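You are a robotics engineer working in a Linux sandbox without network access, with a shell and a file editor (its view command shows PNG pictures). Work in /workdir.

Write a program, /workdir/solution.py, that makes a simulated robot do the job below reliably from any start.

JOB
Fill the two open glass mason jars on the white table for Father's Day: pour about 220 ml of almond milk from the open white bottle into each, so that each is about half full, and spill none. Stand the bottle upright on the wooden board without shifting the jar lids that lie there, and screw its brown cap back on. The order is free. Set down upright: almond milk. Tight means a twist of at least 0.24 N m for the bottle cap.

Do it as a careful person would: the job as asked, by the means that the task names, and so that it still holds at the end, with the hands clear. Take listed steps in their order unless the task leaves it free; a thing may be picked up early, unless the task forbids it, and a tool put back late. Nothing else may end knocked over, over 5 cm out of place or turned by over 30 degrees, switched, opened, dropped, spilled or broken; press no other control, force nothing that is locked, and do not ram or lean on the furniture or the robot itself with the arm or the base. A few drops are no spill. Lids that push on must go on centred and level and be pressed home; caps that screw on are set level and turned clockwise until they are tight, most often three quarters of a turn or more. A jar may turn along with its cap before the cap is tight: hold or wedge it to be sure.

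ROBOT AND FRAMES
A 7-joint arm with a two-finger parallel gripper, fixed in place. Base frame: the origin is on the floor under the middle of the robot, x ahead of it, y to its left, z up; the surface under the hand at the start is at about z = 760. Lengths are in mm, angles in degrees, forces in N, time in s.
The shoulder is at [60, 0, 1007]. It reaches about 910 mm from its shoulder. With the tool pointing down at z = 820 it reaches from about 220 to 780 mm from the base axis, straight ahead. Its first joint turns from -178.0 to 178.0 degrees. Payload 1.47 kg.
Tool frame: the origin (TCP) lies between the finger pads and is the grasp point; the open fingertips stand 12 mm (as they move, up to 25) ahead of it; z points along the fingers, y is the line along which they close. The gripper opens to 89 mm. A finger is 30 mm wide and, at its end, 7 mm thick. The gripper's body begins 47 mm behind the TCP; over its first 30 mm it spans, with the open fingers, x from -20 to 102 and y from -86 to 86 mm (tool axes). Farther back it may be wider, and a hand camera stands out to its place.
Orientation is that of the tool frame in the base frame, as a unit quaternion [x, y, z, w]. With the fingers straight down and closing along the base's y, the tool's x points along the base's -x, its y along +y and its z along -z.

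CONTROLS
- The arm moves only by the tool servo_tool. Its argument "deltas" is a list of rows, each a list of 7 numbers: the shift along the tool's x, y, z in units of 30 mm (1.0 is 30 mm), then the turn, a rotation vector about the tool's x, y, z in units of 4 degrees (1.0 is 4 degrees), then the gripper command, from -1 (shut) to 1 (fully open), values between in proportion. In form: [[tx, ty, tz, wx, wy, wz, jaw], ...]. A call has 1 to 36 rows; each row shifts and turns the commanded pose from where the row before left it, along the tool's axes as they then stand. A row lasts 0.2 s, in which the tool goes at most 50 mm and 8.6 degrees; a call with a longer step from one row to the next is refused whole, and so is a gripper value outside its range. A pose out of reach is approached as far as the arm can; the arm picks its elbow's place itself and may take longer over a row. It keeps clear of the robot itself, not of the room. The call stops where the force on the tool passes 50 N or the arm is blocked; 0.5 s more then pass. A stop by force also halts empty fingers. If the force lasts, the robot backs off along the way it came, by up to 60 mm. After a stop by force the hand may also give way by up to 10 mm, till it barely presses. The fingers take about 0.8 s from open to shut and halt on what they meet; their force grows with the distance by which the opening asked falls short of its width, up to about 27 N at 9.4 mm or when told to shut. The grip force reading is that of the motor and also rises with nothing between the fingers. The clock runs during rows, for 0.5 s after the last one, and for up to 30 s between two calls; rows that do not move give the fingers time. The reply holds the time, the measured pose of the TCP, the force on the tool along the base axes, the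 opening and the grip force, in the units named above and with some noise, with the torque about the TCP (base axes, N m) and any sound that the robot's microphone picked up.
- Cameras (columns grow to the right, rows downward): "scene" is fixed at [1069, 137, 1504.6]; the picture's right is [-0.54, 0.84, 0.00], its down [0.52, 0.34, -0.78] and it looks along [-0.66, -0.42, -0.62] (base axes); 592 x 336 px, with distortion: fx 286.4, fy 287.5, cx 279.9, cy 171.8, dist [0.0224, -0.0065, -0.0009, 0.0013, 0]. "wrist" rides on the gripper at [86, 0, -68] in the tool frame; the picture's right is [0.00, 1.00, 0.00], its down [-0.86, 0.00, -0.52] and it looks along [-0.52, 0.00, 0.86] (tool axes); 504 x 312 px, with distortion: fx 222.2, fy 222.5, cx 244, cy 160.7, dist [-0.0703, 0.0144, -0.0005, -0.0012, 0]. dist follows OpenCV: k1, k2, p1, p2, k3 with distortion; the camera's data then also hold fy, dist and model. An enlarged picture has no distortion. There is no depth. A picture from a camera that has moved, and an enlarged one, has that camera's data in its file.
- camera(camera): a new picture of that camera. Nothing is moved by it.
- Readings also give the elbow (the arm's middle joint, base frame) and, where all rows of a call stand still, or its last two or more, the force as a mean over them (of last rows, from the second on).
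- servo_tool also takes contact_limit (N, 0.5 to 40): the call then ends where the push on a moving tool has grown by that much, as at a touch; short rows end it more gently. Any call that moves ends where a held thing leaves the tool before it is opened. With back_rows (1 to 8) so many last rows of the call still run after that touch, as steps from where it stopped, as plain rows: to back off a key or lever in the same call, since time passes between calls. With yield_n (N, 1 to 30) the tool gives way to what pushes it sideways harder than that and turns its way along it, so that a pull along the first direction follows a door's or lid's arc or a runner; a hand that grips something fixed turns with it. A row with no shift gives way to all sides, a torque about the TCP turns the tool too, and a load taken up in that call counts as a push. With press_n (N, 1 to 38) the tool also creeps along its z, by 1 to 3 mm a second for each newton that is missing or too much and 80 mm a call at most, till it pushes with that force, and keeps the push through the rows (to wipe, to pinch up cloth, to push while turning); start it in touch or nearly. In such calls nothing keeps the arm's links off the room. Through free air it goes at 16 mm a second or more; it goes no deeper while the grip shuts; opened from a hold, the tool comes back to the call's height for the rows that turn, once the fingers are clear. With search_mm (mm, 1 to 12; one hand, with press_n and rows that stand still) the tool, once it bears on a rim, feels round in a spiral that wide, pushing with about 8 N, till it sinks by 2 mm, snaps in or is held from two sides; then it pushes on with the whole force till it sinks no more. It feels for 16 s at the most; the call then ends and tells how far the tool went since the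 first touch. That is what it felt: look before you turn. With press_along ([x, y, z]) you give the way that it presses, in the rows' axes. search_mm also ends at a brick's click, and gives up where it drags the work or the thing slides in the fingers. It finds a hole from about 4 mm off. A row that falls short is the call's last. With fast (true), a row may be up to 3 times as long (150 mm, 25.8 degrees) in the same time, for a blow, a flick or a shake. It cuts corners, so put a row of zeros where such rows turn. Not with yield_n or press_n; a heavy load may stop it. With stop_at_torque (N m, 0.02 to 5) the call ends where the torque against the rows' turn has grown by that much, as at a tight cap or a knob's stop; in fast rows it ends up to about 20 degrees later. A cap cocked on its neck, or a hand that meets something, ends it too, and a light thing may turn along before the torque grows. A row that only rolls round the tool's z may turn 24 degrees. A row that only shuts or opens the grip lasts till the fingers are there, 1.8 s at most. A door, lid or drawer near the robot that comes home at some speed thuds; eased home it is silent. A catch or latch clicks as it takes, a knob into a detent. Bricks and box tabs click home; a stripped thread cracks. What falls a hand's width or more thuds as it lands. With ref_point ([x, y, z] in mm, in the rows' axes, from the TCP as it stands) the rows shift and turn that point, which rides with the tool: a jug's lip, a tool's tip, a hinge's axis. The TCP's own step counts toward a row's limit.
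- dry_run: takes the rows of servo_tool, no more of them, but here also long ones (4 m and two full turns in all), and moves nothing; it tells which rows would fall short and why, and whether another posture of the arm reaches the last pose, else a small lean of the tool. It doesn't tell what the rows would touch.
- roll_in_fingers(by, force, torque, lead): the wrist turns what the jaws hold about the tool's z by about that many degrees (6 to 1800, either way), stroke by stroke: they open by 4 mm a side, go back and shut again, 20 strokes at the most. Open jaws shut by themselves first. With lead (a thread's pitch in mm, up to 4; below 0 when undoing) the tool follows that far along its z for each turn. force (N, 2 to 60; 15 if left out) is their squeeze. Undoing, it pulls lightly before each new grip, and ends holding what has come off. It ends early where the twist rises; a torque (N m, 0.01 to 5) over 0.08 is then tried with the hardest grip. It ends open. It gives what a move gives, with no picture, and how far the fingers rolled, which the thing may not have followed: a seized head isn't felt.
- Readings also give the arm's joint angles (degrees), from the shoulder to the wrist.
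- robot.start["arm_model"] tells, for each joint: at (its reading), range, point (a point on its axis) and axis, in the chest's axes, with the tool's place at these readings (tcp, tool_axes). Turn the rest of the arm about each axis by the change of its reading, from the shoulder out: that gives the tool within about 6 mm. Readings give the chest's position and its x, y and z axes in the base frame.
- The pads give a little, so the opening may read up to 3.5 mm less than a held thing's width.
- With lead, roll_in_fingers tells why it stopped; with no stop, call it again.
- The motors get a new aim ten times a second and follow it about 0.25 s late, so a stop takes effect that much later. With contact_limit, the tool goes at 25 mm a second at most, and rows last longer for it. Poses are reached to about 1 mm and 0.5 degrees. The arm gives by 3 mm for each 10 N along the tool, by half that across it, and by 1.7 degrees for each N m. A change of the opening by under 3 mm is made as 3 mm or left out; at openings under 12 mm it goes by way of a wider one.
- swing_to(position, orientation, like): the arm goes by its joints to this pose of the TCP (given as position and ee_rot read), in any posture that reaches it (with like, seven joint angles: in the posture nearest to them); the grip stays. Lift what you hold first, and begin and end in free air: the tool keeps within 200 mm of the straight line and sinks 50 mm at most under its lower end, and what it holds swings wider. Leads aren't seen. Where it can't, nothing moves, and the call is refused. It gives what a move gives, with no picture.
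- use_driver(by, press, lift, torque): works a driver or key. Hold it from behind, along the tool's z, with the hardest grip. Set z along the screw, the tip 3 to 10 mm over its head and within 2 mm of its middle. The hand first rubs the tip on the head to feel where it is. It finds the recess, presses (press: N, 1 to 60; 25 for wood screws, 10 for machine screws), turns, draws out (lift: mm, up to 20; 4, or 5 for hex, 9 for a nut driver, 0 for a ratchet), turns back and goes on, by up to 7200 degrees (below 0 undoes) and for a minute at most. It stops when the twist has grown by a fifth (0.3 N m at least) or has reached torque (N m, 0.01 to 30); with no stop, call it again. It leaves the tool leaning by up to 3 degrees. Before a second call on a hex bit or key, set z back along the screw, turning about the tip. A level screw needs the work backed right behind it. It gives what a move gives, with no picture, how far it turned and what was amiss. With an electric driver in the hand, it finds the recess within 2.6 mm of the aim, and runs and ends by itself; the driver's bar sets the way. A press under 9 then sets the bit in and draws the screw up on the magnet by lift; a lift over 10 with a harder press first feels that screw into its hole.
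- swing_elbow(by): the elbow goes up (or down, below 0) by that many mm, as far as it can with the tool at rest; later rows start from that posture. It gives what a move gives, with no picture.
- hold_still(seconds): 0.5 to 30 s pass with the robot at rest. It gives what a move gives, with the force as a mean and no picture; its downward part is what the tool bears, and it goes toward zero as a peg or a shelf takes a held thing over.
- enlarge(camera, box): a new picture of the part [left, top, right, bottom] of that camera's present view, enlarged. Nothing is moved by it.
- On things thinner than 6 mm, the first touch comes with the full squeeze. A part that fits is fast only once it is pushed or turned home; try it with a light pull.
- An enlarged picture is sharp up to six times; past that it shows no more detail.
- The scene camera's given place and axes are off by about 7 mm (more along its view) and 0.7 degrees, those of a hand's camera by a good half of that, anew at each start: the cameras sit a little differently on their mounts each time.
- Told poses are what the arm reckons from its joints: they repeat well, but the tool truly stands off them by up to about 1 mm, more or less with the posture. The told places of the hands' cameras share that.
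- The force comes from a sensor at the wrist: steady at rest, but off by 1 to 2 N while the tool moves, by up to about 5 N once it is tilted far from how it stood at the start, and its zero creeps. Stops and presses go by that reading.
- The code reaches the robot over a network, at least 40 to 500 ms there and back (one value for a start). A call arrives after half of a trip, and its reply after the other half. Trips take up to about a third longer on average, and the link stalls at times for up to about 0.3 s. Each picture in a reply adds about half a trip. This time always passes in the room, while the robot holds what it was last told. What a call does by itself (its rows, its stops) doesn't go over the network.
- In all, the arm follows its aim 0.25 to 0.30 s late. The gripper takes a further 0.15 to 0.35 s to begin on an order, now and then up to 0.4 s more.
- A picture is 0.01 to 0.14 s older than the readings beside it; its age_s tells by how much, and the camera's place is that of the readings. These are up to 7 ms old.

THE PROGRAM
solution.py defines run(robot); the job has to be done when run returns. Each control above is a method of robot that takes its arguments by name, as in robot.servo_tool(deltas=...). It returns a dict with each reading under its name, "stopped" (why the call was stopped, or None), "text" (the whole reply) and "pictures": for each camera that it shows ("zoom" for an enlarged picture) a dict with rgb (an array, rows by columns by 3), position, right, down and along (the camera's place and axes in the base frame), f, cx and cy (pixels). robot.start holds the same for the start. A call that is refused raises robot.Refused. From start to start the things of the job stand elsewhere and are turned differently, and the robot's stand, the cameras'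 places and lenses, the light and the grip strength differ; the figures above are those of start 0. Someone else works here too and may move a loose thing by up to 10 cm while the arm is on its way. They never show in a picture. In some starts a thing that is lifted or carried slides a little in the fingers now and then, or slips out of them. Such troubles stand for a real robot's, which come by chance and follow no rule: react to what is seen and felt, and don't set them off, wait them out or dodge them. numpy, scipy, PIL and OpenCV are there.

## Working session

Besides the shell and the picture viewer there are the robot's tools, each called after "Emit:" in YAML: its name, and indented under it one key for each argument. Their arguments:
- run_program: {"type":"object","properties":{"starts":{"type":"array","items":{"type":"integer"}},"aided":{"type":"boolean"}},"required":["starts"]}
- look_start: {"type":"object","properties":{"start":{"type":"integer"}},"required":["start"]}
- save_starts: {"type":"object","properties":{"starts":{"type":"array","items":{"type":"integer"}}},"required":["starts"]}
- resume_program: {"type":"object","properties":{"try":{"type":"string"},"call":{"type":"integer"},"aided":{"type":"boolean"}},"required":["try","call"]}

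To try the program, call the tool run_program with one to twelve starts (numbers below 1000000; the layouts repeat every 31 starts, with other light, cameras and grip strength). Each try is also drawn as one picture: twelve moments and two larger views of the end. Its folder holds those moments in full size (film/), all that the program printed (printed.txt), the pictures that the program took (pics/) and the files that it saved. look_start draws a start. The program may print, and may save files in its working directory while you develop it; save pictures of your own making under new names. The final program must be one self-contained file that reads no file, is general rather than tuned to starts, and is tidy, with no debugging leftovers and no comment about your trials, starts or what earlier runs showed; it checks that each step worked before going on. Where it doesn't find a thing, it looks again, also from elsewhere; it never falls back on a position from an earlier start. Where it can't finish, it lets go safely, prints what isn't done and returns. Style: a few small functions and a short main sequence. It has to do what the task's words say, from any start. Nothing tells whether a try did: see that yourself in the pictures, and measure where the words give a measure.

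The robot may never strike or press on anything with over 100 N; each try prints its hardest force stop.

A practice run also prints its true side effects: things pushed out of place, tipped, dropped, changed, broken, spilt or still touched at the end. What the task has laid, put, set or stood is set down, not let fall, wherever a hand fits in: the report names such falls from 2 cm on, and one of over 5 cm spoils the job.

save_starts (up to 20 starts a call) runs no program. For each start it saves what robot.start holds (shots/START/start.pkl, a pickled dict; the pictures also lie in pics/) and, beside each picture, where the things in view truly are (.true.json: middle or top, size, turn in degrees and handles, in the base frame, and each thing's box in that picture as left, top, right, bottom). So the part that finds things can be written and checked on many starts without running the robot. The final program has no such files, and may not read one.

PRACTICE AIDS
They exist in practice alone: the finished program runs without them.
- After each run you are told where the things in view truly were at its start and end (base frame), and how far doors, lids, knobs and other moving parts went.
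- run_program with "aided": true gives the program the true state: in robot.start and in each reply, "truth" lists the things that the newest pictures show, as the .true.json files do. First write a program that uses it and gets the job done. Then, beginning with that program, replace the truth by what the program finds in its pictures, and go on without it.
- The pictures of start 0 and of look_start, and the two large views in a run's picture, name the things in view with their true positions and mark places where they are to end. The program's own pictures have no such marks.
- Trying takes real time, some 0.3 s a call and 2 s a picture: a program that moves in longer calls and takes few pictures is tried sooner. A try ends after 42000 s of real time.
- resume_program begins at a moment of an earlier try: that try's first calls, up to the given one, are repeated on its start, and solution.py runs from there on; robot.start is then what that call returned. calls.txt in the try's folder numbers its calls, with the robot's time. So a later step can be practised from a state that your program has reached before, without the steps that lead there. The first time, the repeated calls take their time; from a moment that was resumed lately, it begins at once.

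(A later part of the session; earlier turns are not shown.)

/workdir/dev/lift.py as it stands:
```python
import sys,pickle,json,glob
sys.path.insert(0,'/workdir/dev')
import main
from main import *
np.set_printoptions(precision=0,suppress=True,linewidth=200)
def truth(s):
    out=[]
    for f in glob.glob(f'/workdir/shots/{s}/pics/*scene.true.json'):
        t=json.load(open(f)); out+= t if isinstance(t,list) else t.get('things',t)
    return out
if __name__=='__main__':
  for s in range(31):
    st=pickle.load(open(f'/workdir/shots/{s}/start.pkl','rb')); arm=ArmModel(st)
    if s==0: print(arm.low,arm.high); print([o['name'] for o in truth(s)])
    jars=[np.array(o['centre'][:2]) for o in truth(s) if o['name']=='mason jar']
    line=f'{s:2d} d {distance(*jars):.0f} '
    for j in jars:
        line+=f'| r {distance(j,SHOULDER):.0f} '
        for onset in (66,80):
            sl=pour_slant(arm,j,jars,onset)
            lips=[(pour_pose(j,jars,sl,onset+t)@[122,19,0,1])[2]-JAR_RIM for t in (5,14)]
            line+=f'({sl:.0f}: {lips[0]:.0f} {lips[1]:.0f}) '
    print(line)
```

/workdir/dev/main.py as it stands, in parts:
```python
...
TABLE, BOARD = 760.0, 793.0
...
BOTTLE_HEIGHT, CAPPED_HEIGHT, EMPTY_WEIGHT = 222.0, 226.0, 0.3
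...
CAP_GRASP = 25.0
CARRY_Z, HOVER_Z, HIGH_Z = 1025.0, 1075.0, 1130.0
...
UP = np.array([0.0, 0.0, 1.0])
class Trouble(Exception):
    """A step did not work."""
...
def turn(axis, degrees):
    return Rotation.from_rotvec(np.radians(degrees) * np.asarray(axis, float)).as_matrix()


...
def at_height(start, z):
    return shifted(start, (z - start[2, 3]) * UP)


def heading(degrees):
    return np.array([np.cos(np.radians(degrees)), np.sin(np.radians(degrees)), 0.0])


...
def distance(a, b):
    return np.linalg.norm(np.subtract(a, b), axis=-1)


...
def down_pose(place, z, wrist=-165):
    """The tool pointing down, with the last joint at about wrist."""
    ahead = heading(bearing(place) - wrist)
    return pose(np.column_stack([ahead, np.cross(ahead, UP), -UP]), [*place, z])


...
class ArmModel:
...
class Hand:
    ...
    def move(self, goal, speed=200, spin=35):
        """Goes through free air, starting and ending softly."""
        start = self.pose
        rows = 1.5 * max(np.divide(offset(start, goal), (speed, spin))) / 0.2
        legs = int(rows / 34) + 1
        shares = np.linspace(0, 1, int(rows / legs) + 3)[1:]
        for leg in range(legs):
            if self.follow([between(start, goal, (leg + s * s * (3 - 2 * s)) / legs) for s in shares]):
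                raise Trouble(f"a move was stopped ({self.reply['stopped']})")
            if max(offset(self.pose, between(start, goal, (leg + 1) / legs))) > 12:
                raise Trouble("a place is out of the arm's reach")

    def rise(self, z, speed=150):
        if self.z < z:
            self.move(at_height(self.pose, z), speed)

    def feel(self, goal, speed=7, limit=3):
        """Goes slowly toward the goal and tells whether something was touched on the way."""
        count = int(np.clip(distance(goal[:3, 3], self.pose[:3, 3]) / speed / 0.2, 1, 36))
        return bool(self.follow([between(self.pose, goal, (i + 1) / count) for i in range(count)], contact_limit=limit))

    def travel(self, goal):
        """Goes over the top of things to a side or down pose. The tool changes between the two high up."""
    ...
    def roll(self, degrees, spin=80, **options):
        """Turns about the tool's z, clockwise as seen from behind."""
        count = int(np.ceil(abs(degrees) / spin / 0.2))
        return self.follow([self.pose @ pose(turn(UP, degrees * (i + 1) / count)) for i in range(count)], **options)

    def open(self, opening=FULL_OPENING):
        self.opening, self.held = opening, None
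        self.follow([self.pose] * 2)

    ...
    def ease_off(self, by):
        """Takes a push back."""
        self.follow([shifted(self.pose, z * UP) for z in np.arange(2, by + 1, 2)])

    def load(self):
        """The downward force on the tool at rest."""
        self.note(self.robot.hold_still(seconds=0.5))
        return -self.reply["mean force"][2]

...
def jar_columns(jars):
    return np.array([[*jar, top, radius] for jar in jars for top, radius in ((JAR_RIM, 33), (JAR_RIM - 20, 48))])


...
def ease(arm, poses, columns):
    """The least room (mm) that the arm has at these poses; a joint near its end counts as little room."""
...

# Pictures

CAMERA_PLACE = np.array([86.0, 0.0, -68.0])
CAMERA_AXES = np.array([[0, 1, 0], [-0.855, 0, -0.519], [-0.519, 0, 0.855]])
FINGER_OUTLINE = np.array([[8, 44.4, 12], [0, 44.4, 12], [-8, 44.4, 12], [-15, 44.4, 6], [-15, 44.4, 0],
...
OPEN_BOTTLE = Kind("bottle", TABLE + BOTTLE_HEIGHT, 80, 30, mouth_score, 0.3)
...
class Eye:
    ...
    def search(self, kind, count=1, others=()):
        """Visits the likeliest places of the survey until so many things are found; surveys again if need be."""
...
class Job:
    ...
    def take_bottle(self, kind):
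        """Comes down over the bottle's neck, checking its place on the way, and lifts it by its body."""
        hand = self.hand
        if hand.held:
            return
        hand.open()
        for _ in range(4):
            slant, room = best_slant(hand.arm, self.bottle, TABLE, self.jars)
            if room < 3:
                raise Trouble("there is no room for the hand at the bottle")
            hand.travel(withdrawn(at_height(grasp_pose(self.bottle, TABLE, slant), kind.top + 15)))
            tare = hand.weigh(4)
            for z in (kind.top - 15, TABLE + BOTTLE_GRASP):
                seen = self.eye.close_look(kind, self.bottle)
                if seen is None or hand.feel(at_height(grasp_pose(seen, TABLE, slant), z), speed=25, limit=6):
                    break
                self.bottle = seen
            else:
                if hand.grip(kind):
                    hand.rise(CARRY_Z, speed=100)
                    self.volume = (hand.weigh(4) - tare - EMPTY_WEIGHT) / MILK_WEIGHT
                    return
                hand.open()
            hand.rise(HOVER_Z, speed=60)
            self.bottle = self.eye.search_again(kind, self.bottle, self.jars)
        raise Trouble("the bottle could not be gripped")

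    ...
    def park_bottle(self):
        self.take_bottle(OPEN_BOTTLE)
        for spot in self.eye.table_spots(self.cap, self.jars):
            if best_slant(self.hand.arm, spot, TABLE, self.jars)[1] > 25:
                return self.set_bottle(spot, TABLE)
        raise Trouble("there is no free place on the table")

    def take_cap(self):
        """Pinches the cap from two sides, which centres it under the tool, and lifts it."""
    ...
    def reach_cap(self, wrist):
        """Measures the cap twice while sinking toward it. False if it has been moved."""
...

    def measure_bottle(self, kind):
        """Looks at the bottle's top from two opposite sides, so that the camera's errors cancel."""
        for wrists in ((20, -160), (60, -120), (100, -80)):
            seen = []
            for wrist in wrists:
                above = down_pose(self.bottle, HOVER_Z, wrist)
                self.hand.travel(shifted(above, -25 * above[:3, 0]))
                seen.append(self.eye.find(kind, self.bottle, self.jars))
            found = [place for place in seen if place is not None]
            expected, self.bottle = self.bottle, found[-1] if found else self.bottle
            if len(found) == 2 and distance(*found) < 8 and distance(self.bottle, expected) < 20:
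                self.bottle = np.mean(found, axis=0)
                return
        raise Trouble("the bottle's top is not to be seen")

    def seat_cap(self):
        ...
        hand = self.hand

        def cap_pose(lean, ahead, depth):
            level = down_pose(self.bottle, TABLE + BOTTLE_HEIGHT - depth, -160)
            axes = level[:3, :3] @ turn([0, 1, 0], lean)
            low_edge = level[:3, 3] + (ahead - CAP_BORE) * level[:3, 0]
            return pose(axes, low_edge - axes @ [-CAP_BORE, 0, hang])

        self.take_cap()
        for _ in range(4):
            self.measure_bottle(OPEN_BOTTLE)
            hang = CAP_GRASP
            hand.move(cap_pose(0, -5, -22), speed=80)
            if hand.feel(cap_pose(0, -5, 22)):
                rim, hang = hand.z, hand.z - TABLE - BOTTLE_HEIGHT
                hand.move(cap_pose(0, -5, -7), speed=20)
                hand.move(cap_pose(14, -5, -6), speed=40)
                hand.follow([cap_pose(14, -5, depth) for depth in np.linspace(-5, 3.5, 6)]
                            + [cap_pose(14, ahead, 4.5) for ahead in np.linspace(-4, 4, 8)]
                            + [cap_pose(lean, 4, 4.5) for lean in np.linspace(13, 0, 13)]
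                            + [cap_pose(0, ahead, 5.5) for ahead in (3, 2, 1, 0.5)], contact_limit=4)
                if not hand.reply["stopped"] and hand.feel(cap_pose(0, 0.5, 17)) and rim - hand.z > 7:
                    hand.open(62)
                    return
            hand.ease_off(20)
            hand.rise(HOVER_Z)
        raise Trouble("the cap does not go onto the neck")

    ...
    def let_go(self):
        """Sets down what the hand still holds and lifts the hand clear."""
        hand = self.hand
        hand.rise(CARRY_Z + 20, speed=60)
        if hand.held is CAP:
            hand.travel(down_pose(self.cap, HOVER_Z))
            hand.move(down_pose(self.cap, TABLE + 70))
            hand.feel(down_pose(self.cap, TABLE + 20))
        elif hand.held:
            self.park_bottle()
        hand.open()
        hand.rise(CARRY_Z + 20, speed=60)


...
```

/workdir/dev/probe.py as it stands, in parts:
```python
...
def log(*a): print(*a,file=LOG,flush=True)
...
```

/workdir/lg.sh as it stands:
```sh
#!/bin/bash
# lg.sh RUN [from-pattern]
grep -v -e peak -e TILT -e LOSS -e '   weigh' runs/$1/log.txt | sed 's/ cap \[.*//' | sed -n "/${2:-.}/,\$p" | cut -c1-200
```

Emit:
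run_program:
  starts: [4,15,17,18,19]
  aided: true

```text
start 4: the program ran to its end; ended at 630 s after 393 calls; force stops 0; side effects: milk/cap is still touched; picture: runs/030_start4/film.png
truly, at the start (base frame, mm): original almond milk bottle middle [493.0, -108.0, 871.0], turned 8.0 degrees; mason jar middle [589.0, 24.0, 821.0], turned 124.0 degrees; mason jar middle [448.0, 41.0, 821.0], turned 91.0 degrees; backing board top [590.0, 440.0, 793.0], turned -90.0 degrees
truly, at the end (base frame, mm): original almond milk bottle middle [327.0, 375.0, 871.0], turned 85.0 degrees; mason jar middle [589.0, 24.0, 821.0], turned 124.0 degrees; mason jar middle [448.0, 41.0, 821.0], turned 91.0 degrees; backing board top [590.0, 440.0, 793.0], turned -90.0 degrees; bottle cap middle [337.0, -185.0, 1066.0], turned 25.0 degrees
truly, parts that move: drill chuck turns from 0 (shut) to 360 (open) degrees: -0 at the start, -0 to -0 on the way, -0 at the end; drill speed switch slides from 0 (shut) to 9 (open) mm: 0 at the start, 0 to 0 on the way, 0 at the end; clippers handle turns from 0 (shut) to 20 (open) degrees: 20 at the start, 20 to 20 on the way, 20 at the end; kitchen scale tare button slides from 0 (shut) to 2 (open) mm: -0 at the start, -0 to -0 on the way, -0 at the end
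Jar 1 holds about 220 ml.
Jar 2 holds about 220 ml.
Stopped because the cap does not go onto the neck. Not done: putting the cap on, screwing the cap tight, standing the bottle on the board.

start 15: the program ran to its end; ended at 679 s after 449 calls; force stops 0; side effects: none; picture: runs/030_start15/film.png
truly, at the start (base frame, mm): original almond milk bottle middle [111.0, -623.0, 871.0], turned 26.0 degrees; mason jar middle [231.0, -515.0, 821.0], turned 163.0 degrees; mason jar middle [335.0, -366.0, 821.0], turned 21.0 degrees; backing board top [728.0, -177.0, 793.0], turned -135.0 degrees
truly, at the end (base frame, mm): original almond milk bottle middle [719.0, -168.0, 904.0], turned 20.0 degrees; mason jar middle [231.0, -515.0, 821.0], turned 163.0 degrees; mason jar middle [335.0, -366.0, 821.0], turned 21.0 degrees; bottle cap middle [719.0, -168.0, 1010.0], turned -119.0 degrees; pine backing board middle [694.0, -213.0, 776.0], turned -135.0 degrees; screw band middle [627.0, -368.0, 801.0], turned -60.0 degrees; pilot-holed jar lid middle [627.0, -368.0, 796.0], turned -60.0 degrees
truly, parts that move: drill chuck turns from 0 (shut) to 360 (open) degrees: -0 at the start, -0 to -0 on the way, -0 at the end; clippers handle turns from 0 (shut) to 20 (open) degrees: 20 at the start, 20 to 20 on the way, 20 at the end; kitchen scale tare button slides from 0 (shut) to 2 (open) mm: -0 at the start, -0 to -0 on the way, -0 at the end; drill trigger slides from 0 (shut) to 7 (open) mm: -0 at the start, -0 to -0 on the way, -0 at the end
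Jar 1 holds about 220 ml.
Jar 2 holds about 220 ml.

start 17: the program ran to its end; ended at 859 s after 438 calls; force stops 0; side effects: none; picture: runs/030_start17/film.png
truly, at the start (base frame, mm): original almond milk bottle middle [56.0, -699.0, 871.0], turned 145.0 degrees; mason jar middle [209.0, -630.0, 821.0], turned 79.0 degrees; mason jar middle [310.0, -467.0, 821.0], turned -126.0 degrees; backing board top [693.0, -212.0, 793.0], turned -135.0 degrees; bottle cap middle [50.0, -474.0, 768.0], turned -135.0 degrees
truly, at the end (base frame, mm): original almond milk bottle middle [685.0, -206.0, 904.0], turned 153.0 degrees; mason jar middle [209.0, -630.0, 821.0], turned 79.0 degrees; mason jar middle [310.0, -467.0, 821.0], turned -126.0 degrees; bottle cap middle [685.0, -206.0, 1010.0], turned 32.0 degrees; screw band middle [583.0, -265.0, 801.0], turned -74.0 degrees; drilled jar lid middle [583.0, -265.0, 796.0], turned -74.0 degrees; pine backing board middle [658.0, -248.0, 776.0], turned -135.0 degrees; screw band middle [592.0, -403.0, 801.0], turned -60.0 degrees; pilot-holed jar lid middle [592.0, -403.0, 796.0], turned -60.0 degrees
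truly, parts that move: drill chuck turns from 0 (shut) to 360 (open) degrees: -0 at the start, -0 to -0 on the way, -0 at the end; clippers handle turns from 0 (shut) to 20 (open) degrees: 20 at the start, 20 to 20 on the way, 20 at the end; kitchen scale tare button slides from 0 (shut) to 2 (open) mm: -0 at the start, -0 to -0 on the way, -0 at the end; drill trigger slides from 0 (shut) to 7 (open) mm: -0 at the start, -0 to -0 on the way, -0 at the end
Jar 1 holds about 220 ml.
Jar 2 holds about 220 ml.

start 18: the program ran to its end; ended at 773 s after 436 calls; force stops 0; side effects: none; picture: runs/030_start18/film.png
truly, at the start (base frame, mm): original almond milk bottle middle [47.0, -706.0, 871.0], turned -134.0 degrees; mason jar middle [244.0, -569.0, 821.0], turned 72.0 degrees; mason jar middle [281.0, -450.0, 821.0], turned -38.0 degrees; backing board top [693.0, -212.0, 793.0], turned -135.0 degrees
truly, at the end (base frame, mm): original almond milk bottle middle [681.0, -204.0, 904.0], turned -121.0 degrees; mason jar middle [244.0, -569.0, 821.0], turned 72.0 degrees; mason jar middle [281.0, -450.0, 821.0], turned -38.0 degrees; bottle cap middle [681.0, -204.0, 1010.0], turned 31.0 degrees; screw band middle [583.0, -265.0, 801.0], turned -74.0 degrees; drilled jar lid middle [583.0, -265.0, 796.0], turned -74.0 degrees; pine backing board middle [658.0, -248.0, 776.0], turned -135.0 degrees; screw band middle [592.0, -403.0, 801.0], turned -60.0 degrees; pilot-holed jar lid middle [592.0, -403.0, 796.0], turned -60.0 degrees
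truly, parts that move: drill chuck turns from 0 (shut) to 360 (open) degrees: -0 at the start, -0 to -0 on the way, -0 at the end; clippers handle turns from 0 (shut) to 20 (open) degrees: 20 at the start, 20 to 20 on the way, 20 at the end; kitchen scale tare button slides from 0 (shut) to 2 (open) mm: -0 at the start, -0 to -0 on the way, -0 at the end; drill speed switch slides from 0 (shut) to 9 (open) mm: 0 at the start, 0 to 0 on the way, 0 at the end; drill trigger slides from 0 (shut) to 7 (open) mm: -0 at the start, -0 to -0 on the way, -0 at the end
Jar 1 holds about 220 ml.
Jar 2 holds about 220 ml.

start 19: the program ran to its end; ended at 731 s after 473 calls; force stops 0; side effects: none; picture: runs/030_start19/film.png
truly, at the start (base frame, mm): original almond milk bottle middle [89.0, -723.0, 871.0], turned -125.0 degrees; mason jar middle [189.0, -629.0, 821.0], turned 99.0 degrees; mason jar middle [373.0, -440.0, 821.0], turned 44.0 degrees; backing board top [764.0, -212.0, 793.0], turned -135.0 degrees; bottle cap middle [120.0, -474.0, 768.0], turned -135.0 degrees
truly, at the end (base frame, mm): original almond milk bottle middle [752.0, -201.0, 904.0], turned -149.0 degrees; mason jar middle [189.0, -629.0, 821.0], turned 99.0 degrees; mason jar middle [373.0, -440.0, 821.0], turned 44.0 degrees; bottle cap middle [752.0, -201.0, 1010.0], turned -156.0 degrees; screw band middle [654.0, -265.0, 801.0], turned -74.0 degrees; drilled jar lid middle [654.0, -265.0, 796.0], turned -74.0 degrees; pine backing board middle [729.0, -248.0, 776.0], turned -135.0 degrees; screw band middle [662.0, -403.0, 801.0], turned -60.0 degrees
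truly, parts that move: drill chuck turns from 0 (shut) to 360 (open) degrees: -0 at the start, -0 to -0 on the way, -0 at the end; clippers handle turns from 0 (shut) to 20 (open) degrees: 20 at the start, 20 to 20 on the way, 20 at the end; kitchen scale tare button slides from 0 (shut) to 2 (open) mm: -0 at the start, -0 to -0 on the way, -0 at the end; drill trigger slides from 0 (shut) to 7 (open) mm: -0 at the start, -0 to -0 on the way, -0 at the end
Jar 1 holds about 220 ml.
Jar 2 holds about 220 ml.
```

```bash
cd /workdir && ./lg.sh 030_start4 'INJECT parked' | grep -v -e '^    [a-z^~]' -e '^ *[~^]*$' | cut -c1-150; tail -8 runs/030_start4/calls.txt; grep SHORT runs/030_*/log.txt | cut -c1-170
```

```text
INJECT parked [326.7 374.8] [-88.4  -9.6]
   look cap 777.0 [ 256.7 -124.8] -> None from [ 256.7 -125.5 1075.1]
   look cap 777.0 [ 318.5 -200.3] -> [ 319.3 -200.2] from [ 256.7 -125.5 1075.1]
   look cap 777.0 [ 319.3 -200.2] -> [ 319.6 -200.7] from [ 318.5 -200.4 1075.6]
   look cap 777.0 [ 319.6 -200.7] -> [ 318.6 -199.2] from [ 320.6 -201.5  859.8]
== take_cap None 497.4 real 597 cpu 22 [ 318.5 -200.1 1075.4] w 44.9 bottle [238.4 365.2]
   T tle 327 375 871 y85 t0 | jar 589 24 821 y124 t0 | jar 448 41 821 y91 t0 | cap 319 -200 1059 y-90 t0
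   inhand [ 0.5 -0.  16.4] 0 0.3
   look bottle 982.0 [238.4 365.2] -> None from [ 221.1  347.6 1075.8]
   look bottle 982.0 [221.4 346.7] -> None from [ 221.1  347.6 1075.8]
   look bottle 982.0 [238.4 365.2] -> None from [ 256.7  382.8 1075.2]
   look bottle 982.0 [327.1 374.5] -> [326.1 374. ] from [ 256.7  382.8 1075.2]
   look bottle 982.0 [326.1 374. ] -> [327.4 375.7] from [ 301.   375.7 1075.4]
   look bottle 982.0 [326.1 374. ] -> [326.9 374.2] from [ 351.3  371.3 1074.5]
== measure_bottle None 520.7 real 641 cpu 23 [ 351.3  371.3 1074.5] w 44.1 bottle [327.1 375. ]
   T tle 327 375 871 y85 t0 | jar 589 24 821 y124 t0 | jar 448 41 821 y91 t0 | cap 350 372 1073 y73 t0
   inhand [1.4 0.6 1.5] 0 0.0
   look bottle 982.0 [327.1 375. ] -> [326.9 376.2] from [ 307.1  360.7 1074.9]
   look bottle 982.0 [327.1 375. ] -> [327.4 374.2] from [ 348.2  389.2 1074.5]
== measure_bottle None 544.4 real 682 cpu 23 [ 348.2  389.2 1074.5] w 43.7 bottle [327.1 375.2]
   T tle 327 375 871 y85 t0 | jar 589 24 821 y124 t0 | jar 448 41 821 y91 t0 | cap 348 389 1084 y113 t1
   inhand [ 0.3  0.  -9.5] 1 0.3
   look bottle 982.0 [327.1 375.2] -> [326.9 376. ] from [ 306.   361.6 1075.1]
   look bottle 982.0 [327.1 375.2] -> [327.4 374.3] from [ 347.9  389.4 1074.9]
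== measure_bottle None 567.2 real 721 cpu 23 [ 347.9  389.4 1074.9] w 43.7 bottle [327.2 375.1]
   T tle 327 375 871 y85 t0 | jar 589 24 821 y124 t0 | jar 448 41 821 y91 t0 | cap 347 389 1084 y113 t1
   inhand [ 0.9  0.2 -9.1] 1 0.3
   look bottle 982.0 [327.2 375.1] -> [326.9 376.4] from [ 306.3  361.3 1075.1]
   look bottle 982.0 [327.2 375.1] -> [327.4 374.6] from [ 347.8  389.3 1074.4]
== measure_bottle None 590.1 real 761 cpu 23 [ 347.8  389.3 1074.4] w 43.3 bottle [327.2 375.5]
   T tle 327 375 871 y85 t0 | jar 589 24 821 y124 t0 | jar 448 41 821 y91 t0 | cap 347 390 1087 y112 t1
   inhand [  0.2   0.9 -12.6] 1 0.4
Traceback (most recent call last):
  File "solution.py", line 1092, in persist
  File "solution.py", line 1014, in persist
  File "solution.py", line 1125, in st
  File "solution.py", line 1052, in g
  File "solution.py", line 941, in seat_cap
<run_path>.Trouble: the cap does not go onto the neck
   stop 619.8 [318.5, -199.3, 783.8] [0.2, -0.3, 0.1] [0.04, 0.0, -0.02] 43.3 row 36: the force on the tool changed b []
END tle 327 375 871 y85 t0 | jar 589 24 821 y124 t0 | jar 448 41 821 y91 t0 | cap 337 -185 1067 y25 t0
386 612.0 s servo_tool
387 619.8 s servo_tool
388 621.5 s servo_tool
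389 629.1 s servo_tool
390 629.2 s camera
391 629.4 s camera
392 629.6 s enlarge
393 629.8 s enlarge
runs/030_start15/log.txt:   SHORT 533.8 [6.9 0.7] [ 521.1   27.1 1075. ] [15.8, -3.5, -12.0, 104.1, -0.9, 79.8, 155.3]
runs/030_start17/log.txt:   SHORT 672.4 [5.8 1. ] [ 520.1   29.3 1075. ] [5.0, -3.2, -1.4, 103.5, -0.1, 80.4, 154.9]
runs/030_start18/log.txt:   SHORT 607.5 [5.1 0.7] [ 521.3   26.4 1075. ] [9.1, -3.4, -5.7, 103.7, 0.0, 80.0, 155.0]
runs/030_start19/log.txt:   SHORT 527.1 [5.6 0.8] [ 515.2  -72.7 1075. ] [16.7, -3.7, -24.6, 103.7, -2.0, 80.3, 156.1]
```

```bash
cd /workdir && python3 - <<'E'
import re,glob,numpy as np
for f in sorted(glob.glob('runs/0[123][0-9]_start*/log.txt')):
    L=open(f).read().split('\n'); out=[]; on=False; B=[]
    for i,l in enumerate(L):
        if l.startswith('== take_cap'): on=True
        if l.startswith('== seat_cap'): break
        if l.startswith('=='): m=re.search(r'([\d.]+) real',l); t=float(m.group(1)) if m else 0
        if 'inhand' in l:
            v=np.array(re.findall(r'\[([^\]]*)\]',l)[0].split(),float)
            if on: out.append(f'{t:.0f}s {v[2]:.0f}')
            else: B.append(f'{v[0]:.0f}')
        if on and l.startswith('   stop'):
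            p=eval(re.findall(r'\[[^\]]*\]',l)[0]); out.append(f'stop@{float(l.split()[1]):.0f} {p[2]-982-8.5:.0f}')
    if out: print(f.split('/')[1],' | '.join(out[:6]),'   bottle',' '.join(B))
E
ls runs/030_start4/film; ls runs/030_start4/pics | tail -24 | tr '\n' ' '
```

```text
00_0s.png
01_38s.png
02_90s.png
03_124s.png
04_181s.png
05_255s.png
06_337s.png
07_426s.png
08_454s.png
09_521s.png
10_629s.png
11_630s.png
405_wrist.json 405_wrist.png 406_zoom.json 406_zoom.png 407_scene.json 407_scene.png 414_wrist.json 414_wrist.png 415_zoom.json 415_zoom.png 418_wrist.json 418_wrist.png 419_zoom.json 419_zoom.png 420_scene.json 420_scene.png 431_scene.json 431_scene.png 432_scene.json 432_scene.png 433_zoom.json 433_zoom.png 434_zoom.json 434_zoom.png Traceback (most recent call last):
  File "<stdin>", line 13, in <module>
  File "<string>", line 1
    [  83.8 -438.  1075.1]
       ^^^^^^^^^^^^^^^^^^
SyntaxError: invalid syntax. Perhaps you forgot a comma?
```

View /workdir/runs/030_start4/film.png

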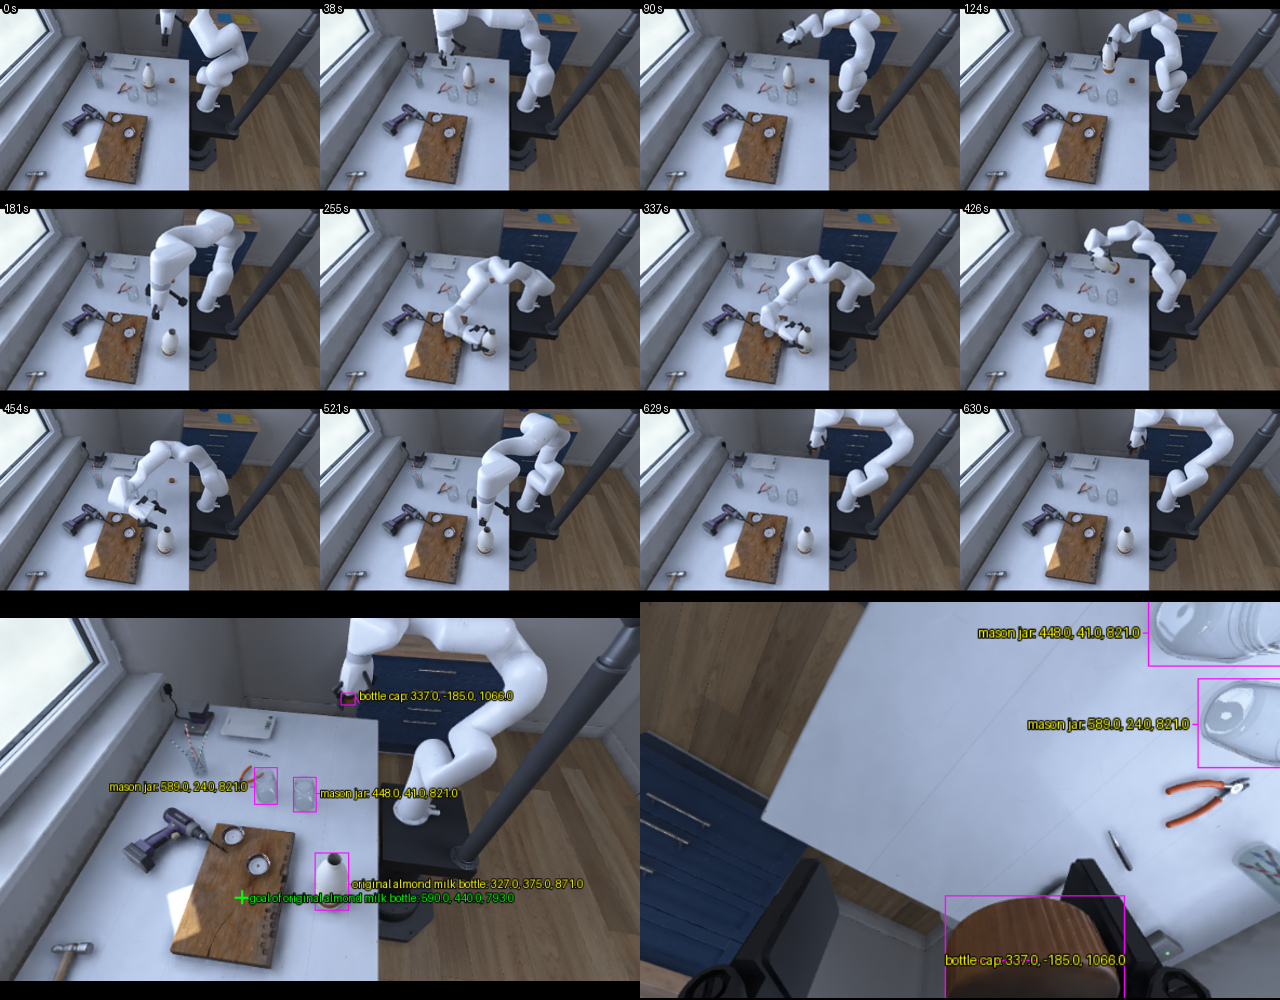

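```bash
cd /workdir && cat > dev/slides.py <<'E'
import re,glob,numpy as np
for f in sorted(glob.glob('runs/0[1-9][0-9]_start*/log.txt')):
    L=open(f).read().split('\n'); out=[]; on=False; B=[]
    for i,l in enumerate(L):
        if l.startswith('== take_cap'): on=True
        if l.startswith('== seat_cap'): break
        if l.startswith('=='): m=re.search(r'([\d.]+) real',l); t=float(m.group(1)) if m else 0
        if 'inhand' in l:
            v=np.array(re.findall(r'\[([^\]]*)\]',l)[0].split(),float)
            if on: out.append(f'{t:.0f}s {v[2]:.0f} x{v[0]:.0f}')
            else: B.append(f'{v[0]:.0f}')
        if on and l.startswith('   stop'):
            p=np.array(re.findall(r'\[([^\]]*)\]',l)[0].replace(',',' ').split(),float); out.append(f'stop@{float(l.split()[1]):.0f} {p[2]-982-8.5:.0f}')
    if out: print(f.split('/')[1],' | '.join(out[:4]),'   bottle',' '.join(B))
E
python3 dev/slides.py
```

```text
019_start0 0s 17 x-0 | stop@298 85 | stop@301 84 | stop@311 16    bottle 11 8 8 9 9
019_start1 0s 10 x-0 | 0s 2 x2 | stop@323 2    bottle 11 8 8 8 8
021_start2 0s 18 x-0 | 0s 18 x1 | stop@359 17 | stop@371 6    bottle 10 10 11 11 10 10 10
021_start3 0s 17 x1 | 0s 17 x0 | stop@326 17 | stop@338 6    bottle 12 11 11 11 12 12 12
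021_start6 0s 16 x0 | 0s 17 x0 | stop@330 16 | stop@342 5    bottle 11 11 10 10 11 11 11
023_start0 279s 17 x0 | 288s 14 x1 | stop@295 14 | stop@306 4    bottle 10 10 10 9 2
023_start1 288s 17 x1 | 300s 14 x-1 | stop@307 13 | stop@319 3    bottle 10 9 9 9 9
023_start10 378s 17 x-0 | 390s 12 x-0 | stop@399 13 | stop@413 2    bottle 11 10 10 10 -6
023_start24 314s 15 x0 | 325s 25 x0 | stop@331 25 | stop@343 14    bottle 12 11 10 11 5
023_start4 300s 17 x0 | 314s 5 x0 | stop@322 5 | stop@334 -6    bottle 11 10 11 10 11
025_start11 354s 17 x1 | 367s 5 x0 | stop@376 4 | stop@388 -6    bottle 13 12 6 6 1
025_start12 468s 17 x-0 | 481s 17 x-0 | stop@488 16 | stop@500 5    bottle 12 8 -3 12 7 7 7 4
025_start13 335s 18 x0 | 343s 18 x1 | stop@350 18 | stop@362 7    bottle 10 10 10 10 10
025_start14 334s 17 x0 | 347s 16 x-0 | stop@354 17 | stop@365 6    bottle 11 11 10 11 11
025_start16 341s 16 x-1 | 353s 16 x-0 | stop@360 16 | stop@372 5    bottle 11 10 10 10 10
025_start22 324s 17 x0 | 334s 19 x1 | stop@341 18 | stop@353 7    bottle 10 10 9 10 9
025_start28 370s 17 x1 | 384s 16 x2 | stop@391 16 | stop@404 6    bottle 11 11 10 10 11
025_start30 333s 16 x-0 | 345s 26 x-0 | stop@351 26 | stop@362 15    bottle 10 4 4 -1 -1
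025_start5 338s 16 x0 | 351s 16 x-0 | stop@358 17 | stop@369 6    bottle 10 11 11 11 10
025_start7 397s 17 x-0 | 409s 17 x-1 | stop@418 16 | stop@431 6    bottle 10 11 10 10 10
025_start8 350s 17 x0 | 363s 17 x0 | stop@370 17 | stop@382 6    bottle 10 10 10 10 10
025_start9 327s 17 x-0 | 339s 18 x-1 | stop@346 17 | stop@357 6    bottle 11 12 12 12 12
028_start23 352s 16 x0 | 378s 11 x0 | stop@387 11 | stop@399 0    bottle 11 5 3
030_start15 452s 17 x0 | 486s 16 x-0 | stop@495 16 | stop@507 6    bottle 11 11 9 9 9 9 10 11 11
030_start17 584s 16 x1 | 617s 16 x0 | stop@627 16 | stop@640 5    bottle 10 10 12 12 12 12 11 11 11
030_start18 527s 17 x1 | 556s 17 x1 | stop@565 16 | stop@577 6    bottle 10 11 10 10 10 11 10 11 11
030_start19 457s 16 x0 | 481s 16 x0 | stop@489 16 | stop@500 5    bottle 10 11 11 12 12 11 9 10 10
030_start4 497s 16 x0 | 521s 2 x1 | 544s -10 x0 | 567s -9 x1    bottle 9 7 10 6 6 6 10 7 7
```

```bash
cd /workdir && python3 - <<'E'
s=open('dev/main.py').read()
def rep(a,b):
    global s
    assert s.count(a)==1,(s.count(a),a); s=s.replace(a,b)
rep('(leg + 1) / legs))) > 12:','(leg + 1) / legs))) > 20:')
rep('''        self.take_cap()
        for _ in range(4):
            self.measure_bottle(OPEN_BOTTLE)
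''','''        for _ in range(4):
            self.take_cap()
            self.measure_bottle(OPEN_BOTTLE)
''')
rep('if hand.feel(cap_pose(0, -5, 22)):','if hand.feel(cap_pose(0, -5, 25)):')
rep('''            hand.ease_off(20)
            hand.rise(HOVER_Z)
''','''            hand.ease_off(20)
            self.put_cap_back()
''')
rep('''    def measure_bottle(''','''    def put_cap_back(self):
        self.hand.travel(down_pose(self.cap, HOVER_Z))
        self.hand.move(down_pose(self.cap, TABLE + 70))
        self.hand.feel(down_pose(self.cap, TABLE + 20))
        self.hand.open()

    def measure_bottle(''')
rep('''            hand.travel(down_pose(self.cap, HOVER_Z))
            hand.move(down_pose(self.cap, TABLE + 70))
            hand.feel(down_pose(self.cap, TABLE + 20))
''','''            self.put_cap_back()
''')
open('dev/main.py','w').write(s)
E
grep -n "def take_cap" -A45 dev/main.py
```

```text
863:    def take_cap(self):
864-        """Pinches the cap from two sides, which centres it under the tool, and lifts it."""
865-        hand, z = self.hand, TABLE + CAP_GRASP
866-        columns = np.vstack([jar_columns(self.jars), [*self.bottle, TABLE + BOTTLE_HEIGHT, 43]])
867-        for _ in range(5):
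868-            wrist = max(range(-160, 71, 15), key=lambda w: min(40, ease(
869-                hand.arm, [down_pose(self.cap, z, w + more) for more in (0, 45, 90)], columns)) - w / 100)
870-            hand.open()
871-            hand.travel(down_pose(self.cap, HOVER_Z, wrist))
872-            if not self.reach_cap(wrist):
873-                continue
874-            hand.open(62)
875-            if not hand.feel(down_pose(self.cap, z, wrist), speed=15, limit=5) and hand.grip(CAP):
876-                centre = hand.place
877-                hand.open(62)
878-                hand.roll(90)
879-                hand.move(down_pose(centre, z, wrist + 90))
880-                if hand.grip(CAP):
881-                    hand.rise(HOVER_Z)
882-                    return
883-        raise Trouble("the cap could not be gripped")
884-
885-    def reach_cap(self, wrist):
886-        """Measures the cap twice while sinking toward it. False if it has been moved."""
887-        for z in (TABLE + 100, TABLE + 60):
888-            expected, self.cap = self.cap, self.eye.find(CAP, self.cap)
889-            if self.cap is None or distance(self.cap, expected) > 12:
890-                self.hand.rise(HOVER_Z)
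891-                if self.cap is None:
892-                    self.cap = self.eye.search_again(CAP, expected, [self.bottle])
893-                return False
894-            self.hand.move(down_pose(self.cap, z, wrist))
895-        return True
896-
897-    def put_cap_back(self):
898-        self.hand.travel(down_pose(self.cap, HOVER_Z))
899-        self.hand.move(down_pose(self.cap, TABLE + 70))
900-        self.hand.feel(down_pose(self.cap, TABLE + 20))
901-        self.hand.open()
902-
903-    def measure_bottle(self, kind):
904-        """Looks at the bottle's top from two opposite sides, so that the camera's errors cancel."""
905-        for wrists in ((20, -160), (60, -120), (100, -80)):
906-            seen = []
907-            for wrist in wrists:
908-                above = down_pose(self.bottle, HOVER_Z, wrist)
```

```bash
cd /workdir && python3 - <<'E'
s=open('dev/main.py').read()
def rep(a,b):
    global s
    assert s.count(a)==1,(s.count(a),a); s=s.replace(a,b)
rep('''        columns = np.vstack([jar_columns(self.jars), [*self.bottle, TABLE + BOTTLE_HEIGHT, 43]])
        for _ in range(5):
            wrist = max(range(-160, 71, 15), key=lambda w: min(40, ease(
                hand.arm, [down_pose(self.cap, z, w + more) for more in (0, 45, 90)], columns)) - w / 100)
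''','''        for _ in range(5):
            if distance(self.cap, self.bottle) < 160:
                self.park_bottle()
            wrist = cap_wrist(hand.arm, self.cap, self.jars)
''')
rep('''        self.hand.travel(down_pose(self.cap, HOVER_Z))
        self.hand.move(down_pose(self.cap, TABLE + 70))
        self.hand.feel(down_pose(self.cap, TABLE + 20))
        self.hand.open()
''','''        above = down_pose(self.cap, HOVER_Z, cap_wrist(self.hand.arm, self.cap, self.jars))
        self.hand.travel(above)
        self.hand.move(at_height(above, TABLE + 70))
        self.hand.feel(at_height(above, TABLE + 20))
        self.hand.open()
''')
rep('''

# Pictures
''','''

def cap_wrist(arm, cap, jars):
    """The wrist's angle at which the hand has room to take the cap and to make a quarter turn round it."""
    wrists = np.arange(-160, 71, 15)
    rooms = [ease(arm, [down_pose(cap, TABLE + CAP_GRASP, wrist + more) for more in (0, 45, 90)], jar_columns(jars))
             for wrist in wrists]
    if max(rooms) < 0:
        raise Trouble("there is no room for the hand at the cap")
    return wrists[np.argmax(np.minimum(rooms, 40) - wrists / 100)]


# Pictures
''')
open('dev/main.py','w').write(s)
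E
cd dev; python3 - <<'E'
from lift import *
rng=np.random.default_rng(0)
def room(arm,cap,jars): return max(ease(arm,[down_pose(cap,785,w+m) for m in (0,45,90)],jar_columns(jars)) for w in range(-160,71,15))
def room1(arm,cap,jars): return max(ease(arm,[down_pose(cap,785,w)],jar_columns(jars)) for w in range(-160,161,15))
for s in range(31):
    st=pickle.load(open(f'/workdir/shots/{s}/start.pkl','rb')); arm=ArmModel(st)
    jars=[np.array(o['centre'][:2]) for o in truth(s) if o['name']=='mason jar']; b=[o for o in truth(s) if o['name']=='backing board'][0]
    cap=(b['top']+turn(UP,b['yaw'])@[640,-270,0])[:2]; d=min(distance(jars,cap))
    if d<200: print(s,cap,round(d),round(room(arm,cap,jars)))
for d in (70,80,90,100,110,120,130): print(d,[ (round(room(arm,c,jars[:1])),round(room1(arm,c,jars[:1]))) for a in (0,120,240) for c in [jars[0]+d*heading(a)[:2]]])
E
```

```text
1 [ 320. -250.] 158 42
5 [ 320. -250.] 185 56
6 [ 121. -403.] 146 33
11 [ 121. -403.] 170 50
15 [  85. -439.] 165 44
19 [ 121. -474.] 170 39
20 [  85. -439.] 173 57
21 [ 121. -403.] 185 53
22 [  85. -509.] 135 11
23 [ 320. -300.] 160 44
25 [ 320. -300.] 166 49
27 [ 320. -250.] 120 8
70 [(-27, -16), (-27, -16), (-25, -16)]
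80 [(-21, -9), (-23, -9), (-20, -9)]
90 [(-13, 0), (-23, 0), (-14, 0)]
100 [(-5, 9), (-23, 9), (-7, 9)]
110 [(4, 18), (-20, 18), (0, 18)]
120 [(12, 28), (-11, 28), (8, 28)]
130 [(20, 37), (-1, 37), (16, 37)]
```

```bash
cd /workdir && python3 - <<'E'
s=open('dev/main.py').read()
def rep(a,b):
    global s
    assert s.count(a)==1,(s.count(a),a); s=s.replace(a,b)
i=s.index('def cap_wrist('); j=s.index('# Pictures')
s=s[:i]+'''def cap_wrists(arm, cap, jars):
    """Two angles of the wrist for pinching the cap: a quarter turn apart where the jars leave room for that."""
    for sweep, margin in ((90, 6), (0, 0)):
        wrists = np.arange(-160, 161 - sweep, 15)
        rooms = [ease(arm, [down_pose(cap, TABLE + CAP_GRASP, wrist + share * sweep) for share in (0, 0.5, 1)],
                      jar_columns(jars)) for wrist in wrists]
        if max(rooms) > margin:
            first = wrists[np.argmax(np.minimum(rooms, 40) - wrists / 100)]
            return first, first + sweep
    raise Trouble("there is no room for the hand at the cap")


'''+s[j:]
rep('wrist = cap_wrist(hand.arm, self.cap, self.jars)','first, second = cap_wrists(hand.arm, self.cap, self.jars)')
rep('''            hand.travel(down_pose(self.cap, HOVER_Z, wrist))
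            if not self.reach_cap(wrist):''','''            hand.travel(down_pose(self.cap, HOVER_Z, first))
            if not self.reach_cap(first):''')
rep('hand.feel(down_pose(self.cap, z, wrist), speed=15','hand.feel(down_pose(self.cap, z, first), speed=15')
rep('''                hand.roll(90)
                hand.move(down_pose(centre, z, wrist + 90))
''','''                hand.move(down_pose(centre, z, second))
''')
rep('cap_wrist(self.hand.arm, self.cap, self.jars))','cap_wrists(self.hand.arm, self.cap, self.jars)[0])')
open('dev/main.py','w').write(s)
E
cat dev/main.py dev/probe.py > solution.py; python3 -c "
import ast;ast.parse(open('solution.py').read())
print([(s,s%31) for s in (128,133,136,139,141,142,143,144,145,149,151,153)])"
```

```text
[(128, 4), (133, 9), (136, 12), (139, 15), (141, 17), (142, 18), (143, 19), (144, 20), (145, 21), (149, 25), (151, 27), (153, 29)]
```

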